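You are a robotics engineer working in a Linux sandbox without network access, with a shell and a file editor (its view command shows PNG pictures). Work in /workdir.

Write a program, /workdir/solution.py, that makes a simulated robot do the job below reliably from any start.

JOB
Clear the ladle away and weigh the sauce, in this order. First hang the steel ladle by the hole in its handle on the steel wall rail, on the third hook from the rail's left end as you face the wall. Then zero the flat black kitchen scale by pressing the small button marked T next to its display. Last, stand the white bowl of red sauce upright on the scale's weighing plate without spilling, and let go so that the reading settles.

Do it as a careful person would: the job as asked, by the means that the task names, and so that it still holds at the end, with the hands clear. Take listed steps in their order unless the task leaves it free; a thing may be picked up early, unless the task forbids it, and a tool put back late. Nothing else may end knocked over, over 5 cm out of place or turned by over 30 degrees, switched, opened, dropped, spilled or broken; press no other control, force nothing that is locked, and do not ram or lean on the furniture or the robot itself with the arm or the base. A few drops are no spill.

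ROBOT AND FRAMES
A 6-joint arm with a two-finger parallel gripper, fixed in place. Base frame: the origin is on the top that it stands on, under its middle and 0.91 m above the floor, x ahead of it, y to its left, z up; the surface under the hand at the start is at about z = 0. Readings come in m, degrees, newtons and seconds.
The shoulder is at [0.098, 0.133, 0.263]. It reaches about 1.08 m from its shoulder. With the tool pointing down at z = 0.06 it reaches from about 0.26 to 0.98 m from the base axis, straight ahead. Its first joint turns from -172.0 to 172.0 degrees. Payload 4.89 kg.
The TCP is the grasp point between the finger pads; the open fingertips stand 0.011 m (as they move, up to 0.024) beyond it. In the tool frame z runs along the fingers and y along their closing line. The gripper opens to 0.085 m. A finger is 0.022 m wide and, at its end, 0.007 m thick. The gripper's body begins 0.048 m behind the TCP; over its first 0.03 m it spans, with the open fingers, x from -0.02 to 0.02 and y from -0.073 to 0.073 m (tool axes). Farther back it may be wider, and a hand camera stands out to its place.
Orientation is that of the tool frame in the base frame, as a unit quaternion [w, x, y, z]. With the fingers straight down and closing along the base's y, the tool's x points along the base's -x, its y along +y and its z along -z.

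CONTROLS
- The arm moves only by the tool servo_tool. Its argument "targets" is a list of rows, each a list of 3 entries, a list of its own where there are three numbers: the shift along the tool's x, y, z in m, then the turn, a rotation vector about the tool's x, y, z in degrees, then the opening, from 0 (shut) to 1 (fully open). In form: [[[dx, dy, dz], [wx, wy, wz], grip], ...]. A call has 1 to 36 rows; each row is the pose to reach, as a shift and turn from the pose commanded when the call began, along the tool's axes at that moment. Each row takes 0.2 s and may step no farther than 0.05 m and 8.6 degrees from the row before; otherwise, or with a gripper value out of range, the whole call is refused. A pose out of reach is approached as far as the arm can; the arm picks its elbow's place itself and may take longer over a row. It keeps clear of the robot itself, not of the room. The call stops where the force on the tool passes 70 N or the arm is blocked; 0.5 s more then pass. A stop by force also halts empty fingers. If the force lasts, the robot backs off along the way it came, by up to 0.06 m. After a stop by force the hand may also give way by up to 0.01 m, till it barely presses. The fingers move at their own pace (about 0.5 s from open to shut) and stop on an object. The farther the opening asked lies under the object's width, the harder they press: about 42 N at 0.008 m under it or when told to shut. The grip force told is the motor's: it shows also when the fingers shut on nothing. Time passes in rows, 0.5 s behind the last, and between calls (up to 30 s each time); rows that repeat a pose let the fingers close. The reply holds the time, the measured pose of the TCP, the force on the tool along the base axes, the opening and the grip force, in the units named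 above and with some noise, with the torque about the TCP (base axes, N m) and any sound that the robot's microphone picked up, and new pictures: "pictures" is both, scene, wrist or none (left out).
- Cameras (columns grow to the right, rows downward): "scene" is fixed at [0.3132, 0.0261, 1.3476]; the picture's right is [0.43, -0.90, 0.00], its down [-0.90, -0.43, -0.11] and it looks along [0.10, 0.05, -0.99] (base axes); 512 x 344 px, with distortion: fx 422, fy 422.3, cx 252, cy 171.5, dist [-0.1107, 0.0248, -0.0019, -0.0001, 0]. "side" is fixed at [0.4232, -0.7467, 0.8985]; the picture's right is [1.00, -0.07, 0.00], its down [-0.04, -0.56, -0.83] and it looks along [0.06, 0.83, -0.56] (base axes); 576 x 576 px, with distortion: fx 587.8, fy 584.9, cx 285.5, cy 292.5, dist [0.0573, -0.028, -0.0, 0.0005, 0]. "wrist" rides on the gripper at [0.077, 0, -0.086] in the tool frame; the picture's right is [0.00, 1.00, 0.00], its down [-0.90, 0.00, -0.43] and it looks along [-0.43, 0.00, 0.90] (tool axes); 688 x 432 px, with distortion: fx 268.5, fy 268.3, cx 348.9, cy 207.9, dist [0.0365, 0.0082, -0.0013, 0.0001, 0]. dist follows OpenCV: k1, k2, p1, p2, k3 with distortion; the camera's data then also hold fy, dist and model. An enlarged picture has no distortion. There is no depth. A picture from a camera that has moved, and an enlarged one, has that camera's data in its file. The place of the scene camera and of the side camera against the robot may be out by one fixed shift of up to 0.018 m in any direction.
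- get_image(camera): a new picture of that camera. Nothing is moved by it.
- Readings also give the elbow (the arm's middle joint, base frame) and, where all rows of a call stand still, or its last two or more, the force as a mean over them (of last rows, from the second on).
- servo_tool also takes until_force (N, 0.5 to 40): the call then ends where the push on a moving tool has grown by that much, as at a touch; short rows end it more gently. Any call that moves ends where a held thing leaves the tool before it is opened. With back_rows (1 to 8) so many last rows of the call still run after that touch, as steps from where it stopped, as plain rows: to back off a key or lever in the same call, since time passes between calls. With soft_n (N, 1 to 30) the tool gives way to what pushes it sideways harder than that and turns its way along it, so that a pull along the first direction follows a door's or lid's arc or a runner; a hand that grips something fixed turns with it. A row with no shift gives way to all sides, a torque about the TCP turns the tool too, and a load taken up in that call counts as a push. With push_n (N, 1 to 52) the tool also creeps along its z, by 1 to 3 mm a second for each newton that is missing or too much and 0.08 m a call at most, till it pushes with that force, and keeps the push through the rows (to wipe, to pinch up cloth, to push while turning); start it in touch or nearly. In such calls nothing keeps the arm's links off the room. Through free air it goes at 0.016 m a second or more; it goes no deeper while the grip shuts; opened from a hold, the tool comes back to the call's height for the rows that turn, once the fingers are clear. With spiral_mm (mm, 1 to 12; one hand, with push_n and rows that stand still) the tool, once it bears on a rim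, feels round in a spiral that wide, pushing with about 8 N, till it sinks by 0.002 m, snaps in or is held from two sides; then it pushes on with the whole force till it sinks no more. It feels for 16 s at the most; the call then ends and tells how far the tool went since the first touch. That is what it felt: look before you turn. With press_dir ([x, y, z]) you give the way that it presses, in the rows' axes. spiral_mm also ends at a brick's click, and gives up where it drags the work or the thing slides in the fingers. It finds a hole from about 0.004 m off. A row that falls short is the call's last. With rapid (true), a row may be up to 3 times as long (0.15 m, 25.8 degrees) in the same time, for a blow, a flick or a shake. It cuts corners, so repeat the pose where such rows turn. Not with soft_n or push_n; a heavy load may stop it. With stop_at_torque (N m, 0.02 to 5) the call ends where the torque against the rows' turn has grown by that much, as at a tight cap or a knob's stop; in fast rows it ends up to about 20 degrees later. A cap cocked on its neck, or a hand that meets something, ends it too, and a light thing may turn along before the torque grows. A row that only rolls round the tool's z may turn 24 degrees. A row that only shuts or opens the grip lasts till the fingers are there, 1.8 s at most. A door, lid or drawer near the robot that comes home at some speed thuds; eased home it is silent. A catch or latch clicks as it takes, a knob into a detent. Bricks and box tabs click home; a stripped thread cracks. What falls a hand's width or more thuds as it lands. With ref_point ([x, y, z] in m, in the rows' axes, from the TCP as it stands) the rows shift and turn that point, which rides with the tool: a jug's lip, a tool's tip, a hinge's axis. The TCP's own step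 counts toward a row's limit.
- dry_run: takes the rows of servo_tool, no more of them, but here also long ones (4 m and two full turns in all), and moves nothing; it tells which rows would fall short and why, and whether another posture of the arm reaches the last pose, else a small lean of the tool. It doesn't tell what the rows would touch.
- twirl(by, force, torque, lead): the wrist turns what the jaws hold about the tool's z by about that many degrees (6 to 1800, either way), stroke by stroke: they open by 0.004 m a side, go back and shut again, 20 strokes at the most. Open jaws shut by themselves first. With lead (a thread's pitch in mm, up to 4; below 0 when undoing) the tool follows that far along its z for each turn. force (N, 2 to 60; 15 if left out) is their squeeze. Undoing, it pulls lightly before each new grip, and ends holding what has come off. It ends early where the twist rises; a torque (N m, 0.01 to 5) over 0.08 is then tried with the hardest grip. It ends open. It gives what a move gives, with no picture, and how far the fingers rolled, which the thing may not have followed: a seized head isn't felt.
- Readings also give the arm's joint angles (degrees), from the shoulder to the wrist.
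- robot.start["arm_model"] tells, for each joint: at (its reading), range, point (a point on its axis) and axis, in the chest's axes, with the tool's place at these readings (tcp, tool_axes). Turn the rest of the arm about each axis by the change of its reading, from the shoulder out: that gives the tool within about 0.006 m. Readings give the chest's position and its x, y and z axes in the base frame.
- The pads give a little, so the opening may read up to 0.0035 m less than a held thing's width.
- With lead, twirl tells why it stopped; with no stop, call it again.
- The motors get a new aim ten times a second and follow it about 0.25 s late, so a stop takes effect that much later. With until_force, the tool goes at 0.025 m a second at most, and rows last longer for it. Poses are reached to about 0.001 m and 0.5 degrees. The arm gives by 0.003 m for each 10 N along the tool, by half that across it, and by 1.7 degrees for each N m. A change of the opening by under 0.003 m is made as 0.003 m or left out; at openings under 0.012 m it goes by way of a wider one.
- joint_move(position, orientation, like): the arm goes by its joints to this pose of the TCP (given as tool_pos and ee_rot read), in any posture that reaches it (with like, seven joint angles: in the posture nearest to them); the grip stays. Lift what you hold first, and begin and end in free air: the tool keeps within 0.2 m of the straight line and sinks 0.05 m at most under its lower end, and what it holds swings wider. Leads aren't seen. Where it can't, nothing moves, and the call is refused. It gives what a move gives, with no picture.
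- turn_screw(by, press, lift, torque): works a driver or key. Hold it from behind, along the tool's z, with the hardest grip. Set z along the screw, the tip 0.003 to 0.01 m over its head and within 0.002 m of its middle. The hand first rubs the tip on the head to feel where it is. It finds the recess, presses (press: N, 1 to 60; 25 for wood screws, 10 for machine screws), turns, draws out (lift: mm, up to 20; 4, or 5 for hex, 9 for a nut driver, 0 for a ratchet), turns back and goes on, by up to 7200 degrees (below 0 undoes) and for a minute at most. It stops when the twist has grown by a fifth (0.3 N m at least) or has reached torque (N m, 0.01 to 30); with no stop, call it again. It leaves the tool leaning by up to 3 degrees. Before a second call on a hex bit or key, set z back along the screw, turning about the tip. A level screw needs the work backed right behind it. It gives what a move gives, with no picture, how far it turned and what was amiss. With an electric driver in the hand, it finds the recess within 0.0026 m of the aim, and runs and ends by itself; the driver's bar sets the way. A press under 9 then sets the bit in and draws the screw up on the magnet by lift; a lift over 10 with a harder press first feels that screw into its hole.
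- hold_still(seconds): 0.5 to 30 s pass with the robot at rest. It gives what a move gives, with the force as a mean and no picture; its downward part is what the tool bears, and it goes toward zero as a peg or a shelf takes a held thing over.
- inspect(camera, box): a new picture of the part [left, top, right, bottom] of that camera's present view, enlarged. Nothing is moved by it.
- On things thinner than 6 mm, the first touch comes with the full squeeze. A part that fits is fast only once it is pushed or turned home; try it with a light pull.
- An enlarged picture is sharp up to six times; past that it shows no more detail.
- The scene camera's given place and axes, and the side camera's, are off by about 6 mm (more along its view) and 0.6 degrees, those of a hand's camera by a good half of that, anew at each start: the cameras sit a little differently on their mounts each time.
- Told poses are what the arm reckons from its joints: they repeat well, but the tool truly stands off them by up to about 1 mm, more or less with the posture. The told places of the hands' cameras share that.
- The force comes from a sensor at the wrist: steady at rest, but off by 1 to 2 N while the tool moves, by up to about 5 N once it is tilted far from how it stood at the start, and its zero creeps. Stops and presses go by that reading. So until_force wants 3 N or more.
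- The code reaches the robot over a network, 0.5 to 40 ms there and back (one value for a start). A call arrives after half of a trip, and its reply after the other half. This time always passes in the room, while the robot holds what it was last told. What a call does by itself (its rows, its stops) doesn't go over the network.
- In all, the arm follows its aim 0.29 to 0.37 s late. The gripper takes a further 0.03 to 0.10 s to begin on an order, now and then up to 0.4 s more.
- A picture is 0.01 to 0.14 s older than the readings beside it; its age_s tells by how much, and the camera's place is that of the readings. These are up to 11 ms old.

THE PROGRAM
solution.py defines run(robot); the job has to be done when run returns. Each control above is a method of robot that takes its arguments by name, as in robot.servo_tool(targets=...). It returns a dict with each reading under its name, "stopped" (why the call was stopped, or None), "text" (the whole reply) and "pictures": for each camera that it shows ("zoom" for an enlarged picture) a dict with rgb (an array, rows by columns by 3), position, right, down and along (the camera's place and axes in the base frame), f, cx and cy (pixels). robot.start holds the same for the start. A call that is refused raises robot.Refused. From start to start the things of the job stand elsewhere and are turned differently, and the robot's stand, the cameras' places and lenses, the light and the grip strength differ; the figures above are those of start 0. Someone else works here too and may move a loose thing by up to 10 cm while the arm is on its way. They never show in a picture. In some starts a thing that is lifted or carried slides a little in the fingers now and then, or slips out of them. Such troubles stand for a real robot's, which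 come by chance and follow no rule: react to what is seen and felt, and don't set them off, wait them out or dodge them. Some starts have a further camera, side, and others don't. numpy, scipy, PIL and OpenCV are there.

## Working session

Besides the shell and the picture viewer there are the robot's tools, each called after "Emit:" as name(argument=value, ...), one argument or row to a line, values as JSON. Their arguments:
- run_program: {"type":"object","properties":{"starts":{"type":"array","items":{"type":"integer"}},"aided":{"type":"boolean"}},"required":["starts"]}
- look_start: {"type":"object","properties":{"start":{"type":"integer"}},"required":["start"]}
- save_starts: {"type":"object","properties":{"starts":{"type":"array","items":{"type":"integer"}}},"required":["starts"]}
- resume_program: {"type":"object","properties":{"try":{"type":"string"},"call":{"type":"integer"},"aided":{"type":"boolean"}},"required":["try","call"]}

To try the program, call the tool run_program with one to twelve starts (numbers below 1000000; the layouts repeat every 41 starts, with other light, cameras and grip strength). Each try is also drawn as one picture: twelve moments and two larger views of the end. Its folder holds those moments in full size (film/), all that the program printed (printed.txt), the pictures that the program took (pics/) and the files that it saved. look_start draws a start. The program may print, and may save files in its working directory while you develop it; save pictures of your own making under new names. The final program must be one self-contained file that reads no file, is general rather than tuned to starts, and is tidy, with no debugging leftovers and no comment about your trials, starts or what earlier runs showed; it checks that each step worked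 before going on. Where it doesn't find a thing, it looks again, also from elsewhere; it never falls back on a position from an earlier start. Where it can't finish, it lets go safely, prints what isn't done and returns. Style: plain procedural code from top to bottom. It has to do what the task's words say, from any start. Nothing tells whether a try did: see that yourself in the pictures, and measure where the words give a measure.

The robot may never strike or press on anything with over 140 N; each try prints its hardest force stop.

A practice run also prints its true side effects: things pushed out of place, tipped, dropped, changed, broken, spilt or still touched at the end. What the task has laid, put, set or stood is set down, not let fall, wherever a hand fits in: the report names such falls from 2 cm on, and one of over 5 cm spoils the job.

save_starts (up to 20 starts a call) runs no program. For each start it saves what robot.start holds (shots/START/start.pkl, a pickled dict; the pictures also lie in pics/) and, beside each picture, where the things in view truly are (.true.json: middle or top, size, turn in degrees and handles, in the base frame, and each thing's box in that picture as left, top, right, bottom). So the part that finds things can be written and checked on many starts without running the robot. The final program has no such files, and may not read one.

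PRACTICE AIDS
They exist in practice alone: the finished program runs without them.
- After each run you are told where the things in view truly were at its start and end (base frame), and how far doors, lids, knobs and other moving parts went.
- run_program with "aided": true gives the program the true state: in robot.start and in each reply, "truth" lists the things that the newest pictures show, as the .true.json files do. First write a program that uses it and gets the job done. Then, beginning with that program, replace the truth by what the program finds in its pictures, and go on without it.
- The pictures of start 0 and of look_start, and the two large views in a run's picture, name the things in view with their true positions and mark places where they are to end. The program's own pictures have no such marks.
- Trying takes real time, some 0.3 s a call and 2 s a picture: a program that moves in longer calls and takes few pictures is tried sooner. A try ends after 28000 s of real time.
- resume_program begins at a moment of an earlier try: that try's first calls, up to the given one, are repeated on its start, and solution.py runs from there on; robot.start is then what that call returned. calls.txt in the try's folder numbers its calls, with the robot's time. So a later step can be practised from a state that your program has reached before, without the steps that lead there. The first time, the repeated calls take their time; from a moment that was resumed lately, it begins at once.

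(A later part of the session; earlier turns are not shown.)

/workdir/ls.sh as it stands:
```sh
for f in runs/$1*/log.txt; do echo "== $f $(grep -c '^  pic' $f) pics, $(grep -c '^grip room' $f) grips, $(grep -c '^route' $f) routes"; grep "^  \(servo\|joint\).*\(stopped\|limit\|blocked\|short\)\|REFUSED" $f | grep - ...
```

Emit:
run_program(
  starts=[149,112,155,121,122,130,115,29,35,37,38,17],
  aided=true,
)

```text
start 149: the program ran to its end; ended at 623 s after 274 calls; force stops 0; side effects: none; picture: runs/038_start149/film.png
truly, at the start (base frame, m): sauce ladle middle [0.364, 0.128, 0.03], turned -64.0 degrees; third utensil rail hook top [0.35, 0.289, 0.515], turned 0.0 degrees; kitchen scale tare button middle [0.755, -0.135, 0.019], slid to -0.0 (shut 0.0, open 0.002); small bowl middle [0.431, -0.088, 0.034], turned 84.0 degrees; kitchen scale pan top [0.7, -0.031, 0.018], turned 0.0 degrees
truly, at the end (base frame, m): sauce ladle middle [0.339, 0.288, 0.42], turned -16.0 degrees; third utensil rail hook top [0.35, 0.289, 0.515], turned 0.0 degrees; kitchen scale tare button middle [0.755, -0.135, 0.019], slid to -0.0 (shut 0.0, open 0.002); small bowl middle [0.701, -0.03, 0.052], turned 50.0 degrees; kitchen scale pan top [0.7, -0.031, 0.018], turned 0.0 degrees; blender speed dial middle [0.75, 0.115, 0.085], turned to 0.0 degrees (shut 0.0, open 120.0); kitchen scale middle [0.7, -0.049, 0.009], turned 0.0 degrees; blender jug middle [0.775, 0.208, 0.253], turned 0.0 degrees; blender drive middle [0.75, 0.208, 0.147], turned to 0.0 degrees (shut 0.0, open 180.0); blender lid middle [0.75, 0.208, 0.362], turned 0.0 degrees; blender middle [0.75, 0.208, 0.075], turned 0.0 degrees; stand mixer beater middle [1.06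, -0.002, 0.131], turned to 0.0 degrees (shut 0.0, open 180.0); stand mixer head middle [1.06, 0.079, 0.286], turned to 0.0 degrees (shut 0.0, open 50.0); mixer bowl middle [1.078, -0.002, 0.116], turned 0.0 degrees; stand mixer middle [1.06, 0.068, 0.112], turned 0.0 degrees
truly, parts that move: kitchen scale tare button slides from 0 (shut) to 2 (open) mm: -0 at the start, -0 to 1.7 on the way, -0 at the end; spray bottle trigger turns from 0 (shut) to 20 (open) degrees: -0 at the start, -0 to -0 on the way, -0 at the end; blender drive turns from 0 (shut) to 180 (open) degrees: -0 at the start, -0 to -0 on the way, 0 at the end; blender speed dial turns from 0 (shut) to 120 (open) degrees: 0 at the start, 0 to 0 on the way, 0 at the end; stand mixer head turns from 0 (shut) to 50 (open) degrees: 0 at the start, 0 to 0 on the way, 0 at the end; stand mixer beater turns from 0 (shut) to 180 (open) degrees: 0 at the start, 0 to 0 on the way, 0 at the end
Done: the ladle hangs on the third hook, the scale was zeroed, and the bowl stands on it.

start 112: the program ran to its end; ended at 121 s after 53 calls; force stops 0; side effects: none; picture: runs/038_start112/film.png
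truly, at the start (base frame, m): sauce ladle middle [0.583, 0.118, 0.03], turned 142.0 degrees; third utensil rail hook top [0.4, 0.339, 0.515], turned 0.0 degrees; kitchen scale tare button middle [0.805, -0.216, 0.019], slid to -0.0 (shut 0.0, open 0.002); small bowl middle [0.45, -0.136, 0.034], turned -156.0 degrees; kitchen scale pan top [0.75, -0.112, 0.018], turned 0.0 degrees; left wall cupboard door middle [0.65, 0.077, 0.969], turned to 0.0 degrees (shut 0.0, open 108.0)
truly, at the end (base frame, m): sauce ladle middle [0.137, 0.215, 0.015], turned -88.0 degrees; third utensil rail hook top [0.4, 0.339, 0.515], turned 0.0 degrees; kitchen scale tare button middle [0.805, -0.216, 0.019], slid to -0.0 (shut 0.0, open 0.002); small bowl middle [0.45, -0.136, 0.034], turned -156.0 degrees; kitchen scale pan top [0.75, -0.112, 0.018], turned 0.0 degrees; spray bottle middle [0.021, 0.256, 0.028], turned 25.0 degrees; spray bottle trigger middle [-0.05, 0.322, 0.028], turned to -0.0 degrees (shut 0.0, open 20.0); top kitchen unit drawer middle [0.299, 0.025, -0.132], slid to 0.0 (shut 0.0, open 0.475)
truly, parts that move: kitchen scale tare button slides from 0 (shut) to 2 (open) mm: -0 at the start, -0 to -0 on the way, -0 at the end; left wall cupboard door turns from 0 (shut) to 108 (open) degrees: 0 at the start, 0 to 0 on the way, 0 at the end; top kitchen unit drawer slides from 0 (shut) to 475 (open) mm: 0 at the start, 0 to 0 on the way, 0 at the end; blender speed dial turns from 0 (shut) to 120 (open) degrees: 0 at the start, 0 to 0 on the way, 0 at the end; blender drive turns from 0 (shut) to 180 (open) degrees: -0 at the start, -0 to -0 on the way, -0 at the end; kitchen unit cupboard drawer slides from 0 (shut) to 475 (open) mm: 0 at the start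, 0 to 0 on the way, 0 at the end; second kitchen unit drawer slides from 0 (shut) to 475 (open) mm: 0 at the start, 0 to 0 on the way, 0 at the end; spray bottle trigger turns from 0 (shut) to 20 (open) degrees: -0 at the start, -0 to -0 on the way, -0 at the end
Not done: hanging the ladle, zeroing the scale, weighing the bowl (there is no room to grip the ladle).

start 155: the program ran to its end; ended at 149 s after 81 calls; force stops 0; side effects: none; picture: runs/038_start155/film.png
truly, at the start (base frame, m): sauce ladle middle [0.492, -0.124, 0.03], turned -173.0 degrees; third utensil rail hook top [0.558, 0.063, 0.515], turned -45.0 degrees; kitchen scale tare button middle [0.455, -0.613, 0.019], slid to -0.0 (shut 0.0, open 0.002); small bowl middle [0.388, -0.329, 0.034], turned -155.0 degrees; kitchen scale pan top [0.49, -0.5, 0.018], turned -45.0 degrees
truly, at the end (base frame, m): sauce ladle middle [0.555, 0.072, 0.42], turned -20.0 degrees; third utensil rail hook top [0.558, 0.063, 0.515], turned -45.0 degrees; kitchen scale tare button middle [0.455, -0.613, 0.019], slid to -0.0 (shut 0.0, open 0.002); small bowl middle [0.49, -0.498, 0.052], turned -156.0 degrees; kitchen scale pan top [0.49, -0.5, 0.018], turned -45.0 degrees; kitchen scale middle [0.477, -0.513, 0.009], turned -45.0 degrees; blender speed dial middle [0.718, -0.342, 0.085], turned to 0.0 degrees (shut 0.0, open 120.0); blender jug middle [0.801, -0.295, 0.253], turned -45.0 degrees; blender drive middle [0.784, -0.277, 0.147], turned to -0.0 degrees (shut 0.0, open 180.0); blender lid middle [0.784, -0.277, 0.362], turned -45.0 degrees; blender middle [0.784, -0.277, 0.075], turned -45.0 degrees; stand mixer beater middle [0.855, -0.645, 0.131], turned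 to 0.0 degrees (shut 0.0, open 180.0); mixer bowl middle [0.867, -0.657, 0.116], turned -45.0 degrees; kitchen unit cupboard drawer middle [0.715, -0.538, -0.132], slid to 0.0 (shut 0.0, open 0.475); stand mixer head middle [0.911, -0.587, 0.286], turned to 0.0 degrees (shut 0.0, open 50.0)
truly, parts that move: kitchen scale tare button slides from 0 (shut) to 2 (open) mm: -0 at the start, -0 to 1.5 on the way, -0 at the end; spray bottle trigger turns from 0 (shut) to 20 (open) degrees: -0 at the start, -0 to -0 on the way, -0 at the end; blender drive turns from 0 (shut) to 180 (open) degrees: -0 at the start, -0 to -0 on the way, -0 at the end; blender speed dial turns from 0 (shut) to 120 (open) degrees: 0 at the start, 0 to 0 on the way, 0 at the end; top kitchen unit drawer slides from 0 (shut) to 475 (open) mm: 0 at the start, 0 to 0 on the way, 0 at the end; second kitchen unit drawer slides from 0 (shut) to 475 (open) mm: 0 at the start, 0 to 0 on the way, 0 at the end; kitchen unit cupboard drawer slides from 0 (shut) to 475 (open) mm: 0 at the start, 0 to 0 on the way, 0 at the end; stand mixer beater turns from 0 (shut) to 180 (open) degrees: 0 at the start, 0 to 0 on the way, 0 at the end
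Done: the ladle hangs on the third hook, the scale was zeroed, and the bowl stands on it.

start 121: the program ran to its end; ended at 269 s after 128 calls; force stops 0; side effects: scale was pushed out of place; picture: runs/038_start121/film.png
truly, at the start (base frame, m): sauce ladle middle [0.483, 0.005, 0.03], turned 119.0 degrees; third utensil rail hook top [0.4, 0.289, 0.515], turned 0.0 degrees; kitchen scale tare button middle [0.755, -0.186, 0.019], slid to -0.0 (shut 0.0, open 0.002); small bowl middle [0.304, -0.062, 0.034], turned 78.0 degrees; kitchen scale pan top [0.7, -0.082, 0.018], turned 0.0 degrees; left wall cupboard door middle [0.65, 0.027, 0.969], turned to 0.0 degrees (shut 0.0, open 108.0)
truly, at the end (base frame, m): sauce ladle middle [0.391, 0.292, 0.42], turned 22.0 degrees; third utensil rail hook top [0.4, 0.289, 0.515], turned 0.0 degrees; kitchen scale tare button middle [0.837, -0.218, 0.019], slid to -0.0 (shut 0.0, open 0.002); small bowl middle [0.808, -0.101, 0.052], turned 79.0 degrees; kitchen scale pan top [0.809, -0.104, 0.018], turned -14.0 degrees; kitchen scale middle [0.804, -0.121, 0.009], turned -14.0 degrees; blender speed dial middle [0.8, 0.115, 0.085], turned to 0.0 degrees (shut 0.0, open 120.0); blender jug middle [0.825, 0.208, 0.253], turned 0.0 degrees; blender drive middle [0.8, 0.208, 0.147], turned to -0.0 degrees (shut 0.0, open 180.0); blender lid middle [0.8, 0.208, 0.362], turned 0.0 degrees; stand mixer beater middle [1.11, -0.002, 0.131], turned to 0.0 degrees (shut 0.0, open 180.0); blender middle [0.8, 0.208, 0.075], turned 0.0 degrees; mixer bowl middle [1.128, -0.002, 0.116], turned 0.0 degrees; stand mixer head middle [1.11, 0.079, 0.286], turned to 0.0 degrees (shut 0.0, open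 50.0); kitchen unit cupboard drawer middle [0.937, -0.025, -0.132], slid to 0.0 (shut 0.0, open 0.475); stand mixer middle [1.11, 0.068, 0.112], turned 0.0 degrees
truly, parts that move: kitchen scale tare button slides from 0 (shut) to 2 (open) mm: -0 at the start, -0 to 1.8 on the way, -0 at the end; left wall cupboard door turns from 0 (shut) to 108 (open) degrees: 0 at the start, 0 to 0 on the way, 0 at the end; top kitchen unit drawer slides from 0 (shut) to 475 (open) mm: 0 at the start, 0 to 0 on the way, 0 at the end; blender speed dial turns from 0 (shut) to 120 (open) degrees: 0 at the start, 0 to 0 on the way, 0 at the end; blender drive turns from 0 (shut) to 180 (open) degrees: -0 at the start, -0 to -0 on the way, -0 at the end; second kitchen unit drawer slides from 0 (shut) to 475 (open) mm: 0 at the start, 0 to 0 on the way, 0 at the end; stand mixer head turns from 0 (shut) to 50 (open) degrees: 0 at the start, 0 to 0 on the way, 0 at the end; kitchen unit cupboard drawer slides from 0 (shut) to 475 (open) mm: 0 at the start, 0 to 0 on the way, 0 at the end
Done: the ladle hangs on the third hook, the scale was zeroed, and the bowl stands on it.

start 122: the program ran to its end; ended at 194 s after 91 calls; force stops 0; side effects: none; picture: runs/038_start122/film.png
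truly, at the start (base frame, m): sauce ladle middle [0.354, 0.095, 0.03], turned 1.0 degrees; third utensil rail hook top [0.4, 0.289, 0.515], turned 0.0 degrees; kitchen scale tare button middle [0.767, -0.186, 0.019], slid to -0.0 (shut 0.0, open 0.002); small bowl middle [0.346, -0.034, 0.034], turned -9.0 degrees; kitchen scale pan top [0.712, -0.082, 0.018], turned 0.0 degrees
truly, at the end (base frame, m): sauce ladle middle [0.391, 0.296, 0.42], turned 39.0 degrees; third utensil rail hook top [0.4, 0.289, 0.515], turned 0.0 degrees; kitchen scale tare button middle [0.767, -0.186, 0.019], slid to -0.0 (shut 0.0, open 0.002); small bowl middle [0.713, -0.085, 0.052], turned 3.0 degrees; kitchen scale pan top [0.712, -0.082, 0.018], turned 0.0 degrees; kitchen scale middle [0.712, -0.1, 0.009], turned 0.0 degrees; blender speed dial middle [0.8, 0.115, 0.085], turned to 0.0 degrees (shut 0.0, open 120.0); blender jug middle [0.825, 0.208, 0.253], turned 0.0 degrees; blender drive middle [0.8, 0.208, 0.147], turned to -0.0 degrees (shut 0.0, open 180.0); blender lid middle [0.8, 0.208, 0.362], turned 0.0 degrees; blender middle [0.8, 0.208, 0.075], turned 0.0 degrees; stand mixer beater middle [1.11, -0.002, 0.131], turned to 0.0 degrees (shut 0.0, open 180.0); kitchen unit cupboard drawer middle [0.937, -0.025, -0.132], slid to 0.0 (shut 0.0, open 0.475); mixer bowl middle [1.128, -0.002, 0.116], turned 0.0 degrees; stand mixer head middle [1.11, 0.079, 0.286], turned to 0.0 degrees (shut 0.0, open 50.0)
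truly, parts that move: kitchen scale tare button slides from 0 (shut) to 2 (open) mm: -0 at the start, -0 to 1.7 on the way, -0 at the end; blender speed dial turns from 0 (shut) to 120 (open) degrees: 0 at the start, 0 to 0 on the way, 0 at the end; blender drive turns from 0 (shut) to 180 (open) degrees: -0 at the start, -0 to -0 on the way, -0 at the end; kitchen unit cupboard drawer slides from 0 (shut) to 475 (open) mm: 0 at the start, 0 to 0 on the way, 0 at the end; stand mixer beater turns from 0 (shut) to 180 (open) degrees: 0 at the start, 0 to 0 on the way, 0 at the end; stand mixer head turns from 0 (shut) to 50 (open) degrees: 0 at the start, 0 to 0 on the way, 0 at the end
Done: the ladle hangs on the third hook, the scale was zeroed, and the bowl stands on it.

start 130: the program ran to its end; ended at 314 s after 145 calls; force stops 0; side effects: none; picture: runs/038_start130/film.png
truly, at the start (base frame, m): sauce ladle middle [0.403, 0.157, 0.03], turned 86.0 degrees; third utensil rail hook top [0.4, 0.289, 0.515], turned 0.0 degrees; kitchen scale tare button middle [0.839, -0.186, 0.019], slid to -0.0 (shut 0.0, open 0.002); small bowl middle [0.362, -0.138, 0.034], turned 163.0 degrees; kitchen scale pan top [0.784, -0.082, 0.018], turned 0.0 degrees
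truly, at the end (base frame, m): sauce ladle middle [0.391, 0.292, 0.42], turned 19.0 degrees; third utensil rail hook top [0.4, 0.289, 0.515], turned 0.0 degrees; kitchen scale tare button middle [0.839, -0.186, 0.019], slid to -0.0 (shut 0.0, open 0.002); small bowl middle [0.787, -0.082, 0.052], turned 128.0 degrees; kitchen scale pan top [0.784, -0.082, 0.018], turned 0.0 degrees; blender speed dial middle [0.8, 0.115, 0.085], turned to 0.0 degrees (shut 0.0, open 120.0); kitchen scale middle [0.784, -0.1, 0.009], turned 0.0 degrees; blender jug middle [0.825, 0.208, 0.253], turned 0.0 degrees; blender drive middle [0.8, 0.208, 0.147], turned to -0.0 degrees (shut 0.0, open 180.0); blender lid middle [0.8, 0.208, 0.362], turned 0.0 degrees; blender middle [0.8, 0.208, 0.075], turned 0.0 degrees; stand mixer beater middle [1.11, -0.002, 0.131], turned to 0.0 degrees (shut 0.0, open 180.0); mixer bowl middle [1.128, -0.002, 0.116], turned 0.0 degrees; stand mixer head middle [1.11, 0.079, 0.286], turned to 0.0 degrees (shut 0.0, open 50.0); kitchen unit cupboard drawer middle [0.937, -0.025, -0.132], slid to 0.0 (shut 0.0, open 0.475); stand mixer middle [1.11, 0.068, 0.112], turned 0.0 degrees
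truly, parts that move: kitchen scale tare button slides from 0 (shut) to 2 (open) mm: -0 at the start, -0 to 1.5 on the way, -0 at the end; top kitchen unit drawer slides from 0 (shut) to 475 (open) mm: 0 at the start, 0 to 0 on the way, 0 at the end; blender drive turns from 0 (shut) to 180 (open) degrees: -0 at the start, -0 to -0 on the way, -0 at the end; blender speed dial turns from 0 (shut) to 120 (open) degrees: 0 at the start, 0 to 0 on the way, 0 at the end; second kitchen unit drawer slides from 0 (shut) to 475 (open) mm: 0 at the start, 0 to 0 on the way, 0 at the end; stand mixer beater turns from 0 (shut) to 180 (open) degrees: 0 at the start, 0 to 0 on the way, 0 at the end; kitchen unit cupboard drawer slides from 0 (shut) to 475 (open) mm: 0 at the start, 0 to 0 on the way, 0 at the end; stand mixer head turns from 0 (shut) to 50 (open) degrees: 0 at the start, 0 to 0 on the way, 0 at the end
Done: the ladle hangs on the third hook, the scale was zeroed, and the bowl stands on it.

start 115: the program ran to its end; ended at 217 s after 100 calls; force stops 0; side effects: none; picture: runs/038_start115/film.png
truly, at the start (base frame, m): sauce ladle middle [0.458, -0.156, 0.03], turned -8.0 degrees; third utensil rail hook top [0.487, -0.078, 0.515], turned -45.0 degrees; kitchen scale tare button middle [0.387, -0.65, 0.019], slid to -0.0 (shut 0.0, open 0.002); small bowl middle [0.209, -0.288, 0.034], turned -1.0 degrees; kitchen scale pan top [0.421, -0.537, 0.018], turned -45.0 degrees
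truly, at the end (base frame, m): sauce ladle middle [0.481, -0.069, 0.42], turned -33.0 degrees; third utensil rail hook top [0.487, -0.078, 0.515], turned -45.0 degrees; kitchen scale tare button middle [0.387, -0.65, 0.019], slid to -0.0 (shut 0.0, open 0.002); small bowl middle [0.424, -0.537, 0.052], turned -28.0 degrees; kitchen scale pan top [0.421, -0.537, 0.018], turned -45.0 degrees; kitchen scale middle [0.409, -0.55, 0.009], turned -45.0 degrees; blender speed dial middle [0.647, -0.484, 0.085], turned to 0.0 degrees (shut 0.0, open 120.0); blender jug middle [0.73, -0.436, 0.253], turned -45.0 degrees; blender lid middle [0.713, -0.419, 0.362], turned -45.0 degrees; blender middle [0.713, -0.419, 0.075], turned -45.0 degrees; stand mixer beater middle [0.784, -0.786, 0.131], turned to 0.0 degrees (shut 0.0, open 180.0)
truly, parts that move: kitchen scale tare button slides from 0 (shut) to 2 (open) mm: -0 at the start, -0 to 1.7 on the way, -0 at the end; left wall cupboard door turns from 0 (shut) to 108 (open) degrees: 0 at the start, 0 to 0 on the way, 0 at the end; blender drive turns from 0 (shut) to 180 (open) degrees: -0 at the start, -0 to -0 on the way, -0 at the end; blender speed dial turns from 0 (shut) to 120 (open) degrees: 0 at the start, 0 to 0 on the way, 0 at the end; top kitchen unit drawer slides from 0 (shut) to 475 (open) mm: 0 at the start, 0 to 0 on the way, 0 at the end; second kitchen unit drawer slides from 0 (shut) to 475 (open) mm: 0 at the start, 0 to 0 on the way, 0 at the end; kitchen unit cupboard drawer slides from 0 (shut) to 475 (open) mm: 0 at the start, 0 to 0 on the way, 0 at the end; stand mixer beater turns from 0 (shut) to 180 (open) degrees: 0 at the start, 0 to 0 on the way, 0 at the end
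Done: the ladle hangs on the third hook, the scale was zeroed, and the bowl stands on it.

start 29: the program ran to its end; ended at 153 s after 82 calls; force stops 0; side effects: none; picture: runs/038_start29/film.png
truly, at the start (base frame, m): sauce ladle middle [0.426, 0.135, 0.03], turned -87.0 degrees; third utensil rail hook top [0.4, 0.289, 0.515], turned 0.0 degrees; kitchen scale tare button middle [0.887, -0.186, 0.019], slid to -0.0 (shut 0.0, open 0.002); small bowl middle [0.426, -0.081, 0.034], turned -18.0 degrees; kitchen scale pan top [0.832, -0.082, 0.018], turned 0.0 degrees; left wall cupboard door middle [0.65, 0.027, 0.969], turned to 0.0 degrees (shut 0.0, open 108.0)
truly, at the end (base frame, m): sauce ladle middle [0.411, 0.291, 0.42], turned 149.0 degrees; third utensil rail hook top [0.4, 0.289, 0.515], turned 0.0 degrees; kitchen scale tare button middle [0.887, -0.186, 0.019], slid to -0.0 (shut 0.0, open 0.002); small bowl middle [0.831, -0.079, 0.052], turned -21.0 degrees; kitchen scale pan top [0.832, -0.082, 0.018], turned 0.0 degrees; kitchen scale middle [0.832, -0.1, 0.009], turned 0.0 degrees; blender speed dial middle [0.8, 0.115, 0.085], turned to 0.0 degrees (shut 0.0, open 120.0); stand mixer beater middle [1.11, -0.002, 0.131], turned to 0.0 degrees (shut 0.0, open 180.0); mixer bowl middle [1.128, -0.002, 0.116], turned 0.0 degrees; blender jug middle [0.825, 0.208, 0.253], turned 0.0 degrees; stand mixer head middle [1.11, 0.079, 0.286], turned to 0.0 degrees (shut 0.0, open 50.0); blender drive middle [0.8, 0.208, 0.147], turned to -0.0 degrees (shut 0.0, open 180.0); blender lid middle [0.8, 0.208, 0.362], turned 0.0 degrees; blender middle [0.8, 0.208, 0.075], turned 0.0 degrees; stand mixer middle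 [1.11, 0.068, 0.112], turned 0.0 degrees; kitchen unit cupboard drawer middle [0.937, -0.025, -0.132], slid to 0.0 (shut 0.0, open 0.475)
truly, parts that move: kitchen scale tare button slides from 0 (shut) to 2 (open) mm: -0 at the start, -0 to 1.5 on the way, -0 at the end; left wall cupboard door turns from 0 (shut) to 108 (open) degrees: 0 at the start, 0 to 0 on the way, 0 at the end; top kitchen unit drawer slides from 0 (shut) to 475 (open) mm: 0 at the start, 0 to 0 on the way, 0 at the end; blender drive turns from 0 (shut) to 180 (open) degrees: -0 at the start, -0 to -0 on the way, -0 at the end; blender speed dial turns from 0 (shut) to 120 (open) degrees: 0 at the start, 0 to 0 on the way, 0 at the end; second kitchen unit drawer slides from 0 (shut) to 475 (open) mm: 0 at the start, 0 to 0 on the way, 0 at the end; spray bottle trigger turns from 0 (shut) to 20 (open) degrees: -0 at the start, -0 to -0 on the way, -0 at the end; stand mixer beater turns from 0 (shut) to 180 (open) degrees: 0 at the start, 0 to 0 on the way, 0 at the end
Done: the ladle hangs on the third hook, the scale was zeroed, and the bowl stands on it.

start 35: the program ran to its end; ended at 157 s after 79 calls; force stops 0; side effects: none; picture: runs/038_start35/film.png
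truly, at the start (base frame, m): sauce ladle middle [0.449, 0.102, 0.03], turned 99.0 degrees; third utensil rail hook top [0.4, 0.339, 0.515], turned 0.0 degrees; kitchen scale tare button middle [0.766, -0.136, 0.019], slid to -0.0 (shut 0.0, open 0.002); small bowl middle [0.327, -0.145, 0.034], turned 69.0 degrees; kitchen scale pan top [0.711, -0.032, 0.018], turned 0.0 degrees
truly, at the end (base frame, m): sauce ladle middle [0.392, 0.346, 0.42], turned 35.0 degrees; third utensil rail hook top [0.4, 0.339, 0.515], turned 0.0 degrees; kitchen scale tare button middle [0.766, -0.136, 0.019], slid to -0.0 (shut 0.0, open 0.002); small bowl middle [0.713, -0.029, 0.052], turned 69.0 degrees; kitchen scale pan top [0.711, -0.032, 0.018], turned 0.0 degrees; kitchen scale middle [0.711, -0.05, 0.009], turned 0.0 degrees; blender speed dial middle [0.8, 0.165, 0.085], turned to 0.0 degrees (shut 0.0, open 120.0); blender jug middle [0.825, 0.258, 0.253], turned 0.0 degrees; blender lid middle [0.8, 0.258, 0.362], turned 0.0 degrees; blender middle [0.8, 0.258, 0.075], turned 0.0 degrees; stand mixer beater middle [1.11, 0.048, 0.131], turned to 0.0 degrees (shut 0.0, open 180.0); mixer bowl middle [1.128, 0.048, 0.116], turned 0.0 degrees; stand mixer head middle [1.11, 0.129, 0.286], turned to 0.0 degrees (shut 0.0, open 50.0); kitchen unit cupboard drawer middle [0.937, 0.025, -0.132], slid to 0.0 (shut 0.0, open 0.475)
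truly, parts that move: kitchen scale tare button slides from 0 (shut) to 2 (open) mm: -0 at the start, -0 to 1.7 on the way, -0 at the end; spray bottle trigger turns from 0 (shut) to 20 (open) degrees: -0 at the start, -0 to -0 on the way, -0 at the end; top kitchen unit drawer slides from 0 (shut) to 475 (open) mm: 0 at the start, 0 to 0 on the way, 0 at the end; blender speed dial turns from 0 (shut) to 120 (open) degrees: 0 at the start, 0 to 0 on the way, 0 at the end; blender drive turns from 0 (shut) to 180 (open) degrees: -0 at the start, -0 to -0 on the way, -0 at the end; second kitchen unit drawer slides from 0 (shut) to 475 (open) mm: 0 at the start, 0 to 0 on the way, 0 at the end; kitchen unit cupboard drawer slides from 0 (shut) to 475 (open) mm: 0 at the start, 0 to 0 on the way, 0 at the end; stand mixer beater turns from 0 (shut) to 180 (open) degrees: 0 at the start, 0 to 0 on the way, 0 at the end
Done: the ladle hangs on the third hook, the scale was zeroed, and the bowl stands on it.

start 37: the program ran to its end; ended at 156 s after 83 calls; force stops 0; side effects: none; picture: runs/038_start37/film.png
truly, at the start (base frame, m): sauce ladle middle [0.613, 0.133, 0.03], turned -107.0 degrees; third utensil rail hook top [0.4, 0.339, 0.515], turned 0.0 degrees; kitchen scale tare button middle [0.922, -0.136, 0.019], slid to -0.0 (shut 0.0, open 0.002); small bowl middle [0.663, -0.145, 0.034], turned -168.0 degrees; kitchen scale pan top [0.867, -0.032, 0.018], turned 0.0 degrees; spray bottle trigger middle [0.111, 0.288, 0.225], turned to -0.0 degrees (shut 0.0, open 20.0)
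truly, at the end (base frame, m): sauce ladle middle [0.389, 0.343, 0.42], turned 29.0 degrees; third utensil rail hook top [0.4, 0.339, 0.515], turned 0.0 degrees; kitchen scale tare button middle [0.922, -0.136, 0.019], slid to -0.0 (shut 0.0, open 0.002); small bowl middle [0.865, -0.028, 0.052], turned -170.0 degrees; kitchen scale pan top [0.867, -0.032, 0.018], turned 0.0 degrees; blender speed dial middle [0.8, 0.165, 0.085], turned to 0.0 degrees (shut 0.0, open 120.0); kitchen scale middle [0.867, -0.05, 0.009], turned 0.0 degrees; blender jug middle [0.825, 0.258, 0.253], turned 0.0 degrees; blender lid middle [0.8, 0.258, 0.362], turned 0.0 degrees; stand mixer beater middle [1.11, 0.048, 0.131], turned to 0.0 degrees (shut 0.0, open 180.0); blender middle [0.8, 0.258, 0.075], turned 0.0 degrees; mixer bowl middle [1.128, 0.048, 0.116], turned 0.0 degrees; stand mixer head middle [1.11, 0.129, 0.286], turned to 0.0 degrees (shut 0.0, open 50.0); stand mixer middle [1.11, 0.118, 0.112], turned 0.0 degrees; kitchen unit cupboard drawer middle [0.937, 0.025, -0.132], slid to 0.0 (shut 0.0, open 0.475)
truly, parts that move: kitchen scale tare button slides from 0 (shut) to 2 (open) mm: -0 at the start, -0 to 1.5 on the way, -0 at the end; spray bottle trigger turns from 0 (shut) to 20 (open) degrees: -0 at the start, -0 to -0 on the way, -0 at the end; blender speed dial turns from 0 (shut) to 120 (open) degrees: 0 at the start, 0 to 0 on the way, 0 at the end; blender drive turns from 0 (shut) to 180 (open) degrees: -0 at the start, -0 to -0 on the way, -0 at the end; top kitchen unit drawer slides from 0 (shut) to 475 (open) mm: 0 at the start, 0 to 0 on the way, 0 at the end; kitchen unit cupboard drawer slides from 0 (shut) to 475 (open) mm: 0 at the start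, 0 to 0 on the way, 0 at the end; stand mixer beater turns from 0 (shut) to 180 (open) degrees: 0 at the start, 0 to 0 on the way, 0 at the end; stand mixer head turns from 0 (shut) to 50 (open) degrees: 0 at the start, 0 to 0 on the way, 0 at the end
Done: the ladle hangs on the third hook, the scale was zeroed, and the bowl stands on it.

start 38: the program ran to its end; ended at 237 s after 111 calls; force stops 0; side effects: none; picture: runs/038_start38/film.png
truly, at the start (base frame, m): sauce ladle middle [0.445, -0.048, 0.03], turned 167.0 degrees; third utensil rail hook top [0.558, 0.063, 0.515], turned -45.0 degrees; kitchen scale tare button middle [0.562, -0.505, 0.019], slid to -0.0 (shut 0.0, open 0.002); small bowl middle [0.355, -0.28, 0.034], turned 54.0 degrees; kitchen scale pan top [0.597, -0.393, 0.018], turned -45.0 degrees
truly, at the end (base frame, m): sauce ladle middle [0.567, 0.057, 0.421], turned 93.0 degrees; third utensil rail hook top [0.558, 0.063, 0.515], turned -45.0 degrees; kitchen scale tare button middle [0.562, -0.505, 0.019], slid to -0.0 (shut 0.0, open 0.002); small bowl middle [0.595, -0.384, 0.052], turned 60.0 degrees; kitchen scale pan top [0.597, -0.393, 0.018], turned -45.0 degrees; blender speed dial middle [0.718, -0.342, 0.085], turned to 0.0 degrees (shut 0.0, open 120.0); kitchen scale middle [0.584, -0.406, 0.009], turned -45.0 degrees; blender jug middle [0.801, -0.295, 0.253], turned -45.0 degrees; blender lid middle [0.784, -0.277, 0.362], turned -45.0 degrees; blender middle [0.784, -0.277, 0.075], turned -45.0 degrees; stand mixer beater middle [0.855, -0.645, 0.131], turned to 0.0 degrees (shut 0.0, open 180.0); stand mixer head middle [0.911, -0.587, 0.286], turned to 0.0 degrees (shut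 0.0, open 50.0); mixer bowl middle [0.867, -0.657, 0.116], turned -45.0 degrees; stand mixer middle [0.904, -0.595, 0.112], turned -45.0 degrees
truly, parts that move: kitchen scale tare button slides from 0 (shut) to 2 (open) mm: -0 at the start, -0 to 1.8 on the way, -0 at the end; top kitchen unit drawer slides from 0 (shut) to 475 (open) mm: 0 at the start, 0 to 0 on the way, 0 at the end; blender drive turns from 0 (shut) to 180 (open) degrees: -0 at the start, -0 to -0 on the way, -0 at the end; blender speed dial turns from 0 (shut) to 120 (open) degrees: 0 at the start, 0 to 0 on the way, 0 at the end; spray bottle trigger turns from 0 (shut) to 20 (open) degrees: -0 at the start, -0 to -0 on the way, -0 at the end; stand mixer beater turns from 0 (shut) to 180 (open) degrees: 0 at the start, 0 to 0 on the way, 0 at the end; stand mixer head turns from 0 (shut) to 50 (open) degrees: 0 at the start, 0 to 0 on the way, 0 at the end
Done: the ladle hangs on the third hook, the scale was zeroed, and the bowl stands on it.

start 17: the program ran to its end; ended at 213 s after 110 calls; force stops 0; side effects: none; picture: runs/038_start17/film.png
truly, at the start (base frame, m): sauce ladle middle [0.497, 0.144, 0.03], turned 48.0 degrees; third utensil rail hook top [0.4, 0.339, 0.515], turned 0.0 degrees; kitchen scale tare button middle [0.861, -0.136, 0.019], slid to -0.0 (shut 0.0, open 0.002); small bowl middle [0.429, -0.076, 0.034], turned -75.0 degrees; kitchen scale pan top [0.806, -0.032, 0.018], turned 0.0 degrees; left wall cupboard door middle [0.65, 0.077, 0.969], turned to 0.0 degrees (shut 0.0, open 108.0)
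truly, at the end (base frame, m): sauce ladle middle [0.409, 0.342, 0.42], turned 151.0 degrees; third utensil rail hook top [0.4, 0.339, 0.515], turned 0.0 degrees; kitchen scale tare button middle [0.861, -0.136, 0.019], slid to -0.0 (shut 0.0, open 0.002); small bowl middle [0.809, -0.031, 0.052], turned -109.0 degrees; kitchen scale pan top [0.806, -0.032, 0.018], turned 0.0 degrees; kitchen scale middle [0.806, -0.05, 0.009], turned 0.0 degrees; blender speed dial middle [0.8, 0.165, 0.085], turned to 0.0 degrees (shut 0.0, open 120.0); blender jug middle [0.825, 0.258, 0.253], turned 0.0 degrees; blender drive middle [0.8, 0.258, 0.147], turned to -0.0 degrees (shut 0.0, open 180.0); blender lid middle [0.8, 0.258, 0.362], turned 0.0 degrees; blender middle [0.8, 0.258, 0.075], turned 0.0 degrees; stand mixer beater middle [1.11, 0.048, 0.131], turned to 0.0 degrees (shut 0.0, open 180.0); mixer bowl middle [1.128, 0.048, 0.116], turned 0.0 degrees; stand mixer head middle [1.11, 0.129, 0.286], turned to 0.0 degrees (shut 0.0, open 50.0); kitchen unit cupboard drawer middle [0.937, 0.025, -0.132], slid to 0.0 (shut 0.0, open 0.475); stand mixer middle [1.11, 0.118, 0.112], turned 0.0 degrees
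truly, parts that move: kitchen scale tare button slides from 0 (shut) to 2 (open) mm: -0 at the start, -0 to 1.5 on the way, -0 at the end; left wall cupboard door turns from 0 (shut) to 108 (open) degrees: 0 at the start, 0 to 0 on the way, 0 at the end; blender speed dial turns from 0 (shut) to 120 (open) degrees: 0 at the start, 0 to 0 on the way, 0 at the end; blender drive turns from 0 (shut) to 180 (open) degrees: -0 at the start, -0 to -0 on the way, -0 at the end; top kitchen unit drawer slides from 0 (shut) to 475 (open) mm: 0 at the start, 0 to 0 on the way, 0 at the end; second kitchen unit drawer slides from 0 (shut) to 475 (open) mm: 0 at the start, 0 to 0 on the way, 0 at the end; spray bottle trigger turns from 0 (shut) to 20 (open) degrees: -0 at the start, -0 to -0 on the way, -0 at the end; stand mixer beater turns from 0 (shut) to 180 (open) degrees: 0 at the start, 0 to 0 on the way, 0 at the end
Done: the ladle hangs on the third hook, the scale was zeroed, and the bowl stands on it.
```

```bash
cd /workdir; sh ls.sh 038 | cut -c1-140; grep -n "" runs/038_start121/log.txt | sed -n '/^[0-9]*:hangs/,$p' | cut -c1-190 | grep -v "  hold_"
```

```text
== runs/038_start112/log.txt 13 pics, 3 grips, 0 routes
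  servo t=85 [0.405 0.211 0.34 ] [-19   0   0 117  58  42 -20] w 0.0 F [-1.0, 2.5, -0.5] stopped in row 27: the held thing left the tool; th
== runs/038_start115/log.txt 16 pics, 2 grips, 1 routes
== runs/038_start121/log.txt 25 pics, 2 grips, 2 routes
== runs/038_start122/log.txt 16 pics, 2 grips, 1 routes
== runs/038_start130/log.txt 27 pics, 6 grips, 1 routes
  servo t=46 [0.404 0.119 0.035] [ -3  24   0 132 133  90 -88] w 0.0 F [-0.9, 0.7, -0.6] stopped in row 9: the held thing left the tool; the
  servo t=77 [0.368 0.175 0.338] [-27 -11   0 124  59  48 -31] w 0.0 F [-0.4, 2.6, 0.1] stopped in row 21: the held thing left the tool; the
== runs/038_start149/log.txt 39 pics, 10 grips, 1 routes
  servo t=74 [0.296 0.206 0.389] [-38 -13   0 135  25  44   4] w 0.0 F [-1.8, 4.8, 11.2] stopped in row 22: the held thing left the tool; th
  servo t=278 [0.538 0.154 0.079] [   1   26    0  116  131   85 -156] w 0.0 F [0.5, 0.2, -0.1] stopped in row 7: the held thing left the to
  servo t=350 [0.349 0.199 0.486] [ -35   -6    0  126  246  -36 -161] w 0.0 F [-1.3, 4.7, 10.1] stopped in row 6: the held thing left the t
  servo t=451 [0.542 0.113 0.13 ] [ -4  16   0 124 140  86  79] w 0.0 F [0.5, 0.2, 0.3] stopped in row 5: the held thing left the tool; the 
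== runs/038_start155/log.txt 16 pics, 2 grips, 1 routes
== runs/038_start17/log.txt 20 pics, 4 grips, 1 routes
== runs/038_start29/log.txt 16 pics, 2 grips, 1 routes
== runs/038_start35/log.txt 16 pics, 2 grips, 1 routes
== runs/038_start37/log.txt 16 pics, 2 grips, 1 routes
== runs/038_start38/log.txt 21 pics, 4 grips, 1 routes
  servo t=66 [0.341 0.343 0.45 ] [-56 -19   0 119  53  27  64] w 0.0 F [-1.9, 0.1, -3.6] stopped in row 4: the held thing left the tool; the
69:hangs [180.0882  -0.8334   3.8775  -0.0021  -0.0011   0.0028] 0.5440665623803834
70:  servo t=116 [0.401 0.089 0.436] [-45  -2   0 115  23  45   0] w 0.085 F [0.3, -3.4, 1.1]  
71:  servo t=120 [ 0.705 -0.108  0.208] [-21  28   0  91 119  90  68] w 0.085 F [-0.2, 0.3, 0.0]  
72:  pic 11 find_scale>look_at>counter_picture
73:press room 0.019052307803223797 1 5
74:  servo t=123 [ 0.705 -0.108  0.208] [-21  28   0  91 119  90  68] w 0.0 F [0.1, 0.4, -0.1]  
75:  servo t=128 [ 0.38  -0.686  0.344] [-62  35   0  73 123 135 106] w 0.0 F [0.5, 1.6, -2.0]  
76:  servo t=131 [ 0.71  -0.578  0.14 ] [-51  61   0  41 103  88  88] w 0.0 F [0.0, 0.0, 0.2]  
77:  servo t=134 [ 0.757 -0.189  0.097] [-26  53   0  62  95  88  94] w 0.0 F [-0.3, 0.1, 0.2]  
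78:  pic 12 zero_scale>counter_picture
79:scale again [ 0.0013 -0.0008 -0.6405] 0.5215927790054409
80:  servo t=137 [ 0.756 -0.188  0.061] [-26  55   0  62  98  88  94] w 0.0 F [-0.5, 0.0, 0.6]  
81:  servo t=139 [ 0.757 -0.188  0.042] [-26  57   0  62  99  89  94] w 0.0 F [-1.0, 0.5, 2.5] stopped in row 8: the force on the tool changed by as much as was asked; the commanded pose now
82:press [ 0.0003 -0.0003 -0.0045] True
83:  servo t=141 [ 0.757 -0.188  0.096] [-26  53   0  62  95  89  94] w 0.0 F [-0.1, 0.4, -0.2]  
84:  servo t=143 [ 0.757 -0.188  0.096] [-26  53   0  62  95  89  94] w 0.0846 F [-0.3, 0.1, -0.2]  
85:  servo t=145 [ 0.704 -0.304  0.088] [-37  56   0  57  87  88  69] w 0.0846 F [-0.3, 0.6, 0.5]  
86:  servo t=148 [ 0.348 -0.079  0.235] [-40 -15   0 132 102  92  80] w 0.0846 F [0.0, 0.0, 0.0]  
87:  pic 13 find_bowl>look_at>counter_picture
88:scale under bowl [ -0.1274   0.1128 -17.3475] 0.07446443551027443
89:  servo t=150 [ 0.348 -0.079  0.235] [-40 -15   0 132 102  92  80] w 0.0846 F [0.1, 0.1, 0.1]  
90:  servo t=153 [ 0.697 -0.105  0.204] [-21  27   0  93 120  90  69] w 0.0846 F [-0.3, 0.0, 0.3]  
91:  pic 14 find_scale>look_at>counter_picture
92:bowl [ 0.3043 -0.0617  0.    ] [ 0.6998 -0.0825 -0.1958]
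93:route [69.9657 28.6834  0.6356  0.0005] 0.028756748718120805 1
94:  servo t=158 [ 0.697 -0.105  0.205] [-21  27   0  93 120  90  69] w 0.0335 F [-0.3, 0.2, 0.1]  
95:  servo t=161 [0.336 0.026 0.133] [ -8  -7   0 150 140 107  12] w 0.0335 F [0.6, 0.9, -0.7]  
96:  pic 15 carry_bowl>take_bowl>counter_picture
97:bowl again [-0.001   0.0002  0.    ] 0.6020593943076876
98:  servo t=165 [0.329 0.006 0.065] [-13  10   0 156 164 107   8] w 0.0335 F [0.5, 0.9, -0.3]  
99:  servo t=166 [0.329 0.006 0.065] [-13  10   0 156 164 107   8] w 0.0109 F [-0.2, 1.9, -0.3]  
100:  servo t=168 [0.329 0.006 0.081] [-12   6   0 155 159 107   8] w 0.0133 F [1.3, 1.4, -5.9]  
101:  servo t=176 [ 0.688 -0.012  0.096] [ -7  35   0 102 141 106 -15] w 0.0035 F [-5.7, 2.2, -0.9]  
103:  pic 16 weigh_bowl>carry_bowl>counter_picture
104:held bowl [ 0.0012 -0.0012  0.0149] 0.35738270302901104 [0.2184]
105:scale under bowl [ 0.0234 -0.0768 10.3395] 0.19290046606710792
106:  servo t=185 [0.33  0.    0.078] [-13   7   0 156 162 107   6] w 0.0031 F [2.9, 1.1, 2.3]  
108:  servo t=187 [0.329 0.001 0.078] [-13   7   0 156 162 107   6] w 0.0031 F [-0.1, -0.3, -1.8] stopped in row 2: the force on the tool changed by as much as was asked; the commanded pose 
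109:  servo t=188 [0.33  0.    0.078] [-14   6   0 156 162 107   6] w 0.0066 F [0.4, 1.1, -0.7]  
110:  servo t=190 [0.33  0.    0.078] [-14   6   0 156 162 107   6] w 0.0339 F [0.6, 1.1, -0.8]  
111:  servo t=192 [0.337 0.025 0.164] [ -8 -13   0 148 132 106  11] w 0.0339 F [0.4, 0.7, -1.1]  
112:  servo t=194 [0.337 0.025 0.164] [ -8 -13   0 148 132 106  11] w 0.085 F [0.2, 0.8, -1.2]  
113:  servo t=196 [ 0.314 -0.033  0.144] [-36 -12   0 146 119  93  25] w 0.085 F [0.1, 0.6, 0.3]  
114:  servo t=198 [ 0.33  -0.068  0.203] [-40 -16   0 138 108  93  50] w 0.085 F [-0.2, 0.3, -0.1]  
115:  pic 17 find_bowl>look_at>counter_picture
116:scale under bowl [ -0.1184   0.0319 -20.0556] 0.07611473181054522
117:  servo t=200 [ 0.33  -0.068  0.203] [-40 -16   0 138 108  93  50] w 0.085 F [-0.2, 0.3, -0.1]  
118:  servo t=203 [ 0.696 -0.094  0.208] [-20  26   0  94 120  90  70] w 0.085 F [0.2, 0.2, 0.2]  
119:  pic 18 find_scale>look_at>counter_picture
120:  servo t=204 [ 0.696 -0.094  0.208] [-20  26   0  94 120  90  70] w 0.085 F [0.0, 0.2, 0.1]  
121:  servo t=207 [ 0.435 -0.008  0.248] [-37  -7   0 126  99  69  50] w 0.085 F [0.1, -1.2, 1.2]  
122:  pic 19 find_scale>overview>counter_picture
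123:  servo t=209 [ 0.435 -0.008  0.248] [-37  -7   0 126  99  69  50] w 0.085 F [0.0, -1.4, 0.9]  
124:  servo t=212 [ 0.718 -0.105  0.197] [-21  30   0  90 119  90  69] w 0.085 F [0.2, 0.1, 0.2]  
125:  pic 20 find_scale>look_at>counter_picture
126:  servo t=214 [ 0.717 -0.104  0.197] [-21  30   0  90 119  90  69] w 0.085 F [0.2, 0.5, 0.3]  
127:  servo t=216 [ 0.708 -0.226  0.306] [-40  35   0  66  79  62  43] w 0.085 F [0.0, -0.8, 1.2]  
128:  pic 21 find_scale>overview>counter_picture
129:  servo t=218 [ 0.708 -0.226  0.306] [-40  35   0  66  79  62  43] w 0.085 F [0.1, -0.9, 1.1]  
130:  servo t=220 [ 0.764 -0.146  0.226] [-27  30   0  88 126  77  78] w 0.085 F [0.2, -0.5, 0.8]  
131:  pic 22 find_scale>look_at>counter_picture
132:bowl [ 0.3015 -0.0689  0.    ] [  0.8078  -0.1047 -13.8969]
133:route [300.9657   0.2732   0.0231   0.1513] 0.02338562300695937 1
134:  servo t=226 [ 0.764 -0.146  0.226] [-27  30   0  88 126  77  78] w 0.0343 F [0.3, -0.7, 0.9]  
135:  servo t=229 [ 0.349 -0.148  0.131] [-53   1   0 138 123  88  96] w 0.0343 F [0.5, -0.2, 0.7]  
136:  pic 23 carry_bowl>take_bowl>counter_picture
137:bowl again [-0.0009 -0.0014  0.    ] 0.6338148853760647
138:  servo t=233 [ 0.338 -0.131  0.066] [-52  11   0 144 138  88  96] w 0.0343 F [0.1, 0.1, 0.7]  
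139:  servo t=234 [ 0.338 -0.131  0.065] [-52  11   0 144 138  88  96] w 0.0121 F [0.3, -1.0, 0.6]  
140:  servo t=236 [ 0.338 -0.129  0.08 ] [-53   8   0 144 135  88  96] w 0.0121 F [-0.5, -0.1, -4.1]  
141:  servo t=244 [ 0.646 -0.282  0.088] [-40  42   0  84 109  84 109] w 0.0121 F [-0.5, -0.2, -3.8]  
142:  servo t=249 [ 0.844 -0.165  0.097] [-24  60   0  47  94  81 123] w 0.0121 F [-0.3, 0.0, -3.8]  
144:  pic 24 weigh_bowl>carry_bowl>counter_picture
145:held bowl [ 0.0007  0.004  -0.0028] 0.4457922567186253 [0.3838]
146:scale under bowl [ 0.0004 -0.0012 -0.0467] 0.3315190234262414
147:  servo t=251 [ 0.845 -0.165  0.098] [-24  61   0  47  93  81 123] w 0.0121 F [-0.1, 0.1, -3.8]  
149:  servo t=254 [ 0.846 -0.166  0.085] [-24  62   0  47  94  81 123] w 0.0121 F [-0.2, -0.1, -3.3] stopped in row 5: the force on the tool changed by as much as was asked; the commanded po
150:  servo t=255 [ 0.845 -0.166  0.086] [-24  61   0  47  95  81 123] w 0.0148 F [0.8, -1.7, 1.4]  
151:  servo t=257 [ 0.845 -0.166  0.086] [-24  61   0  47  95  81 123] w 0.0339 F [0.2, -0.2, 0.4]  
152:  servo t=259 [ 0.859 -0.188  0.172] [-25  62   0  34  81  81 122] w 0.0339 F [0.0, 0.0, -0.1]  
153:  servo t=261 [ 0.859 -0.188  0.172] [-25  62   0  34  81  81 122] w 0.085 F [0.0, -0.1, -0.1]  
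154:  servo t=264 [ 0.584 -0.434  0.242] [-45  37   0  69  93 106 123] w 0.085 F [0.3, 1.0, -0.6]  
155:  servo t=267 [ 0.745 -0.18   0.408] [-22  27   0  64  96 101  98] w 0.085 F [0.5, 0.2, -0.8]  
156:  servo t=269 [ 0.806 -0.081  0.228] [-16  39   0  70 108  90  74] w 0.085 F [0.1, 0.0, 0.6]  
157:  pic 25 find_bowl>look_at>counter_picture
158:scale under bowl [0.0009 0.0003 0.2035] 0.3705627081059265
159:bowl [ 0.8082 -0.1028  0.018 ] [  0.8078  -0.1047 -13.8969]
160:Done: the ladle hangs on the third hook, the scale was zeroed, and the bowl stands on it.
```

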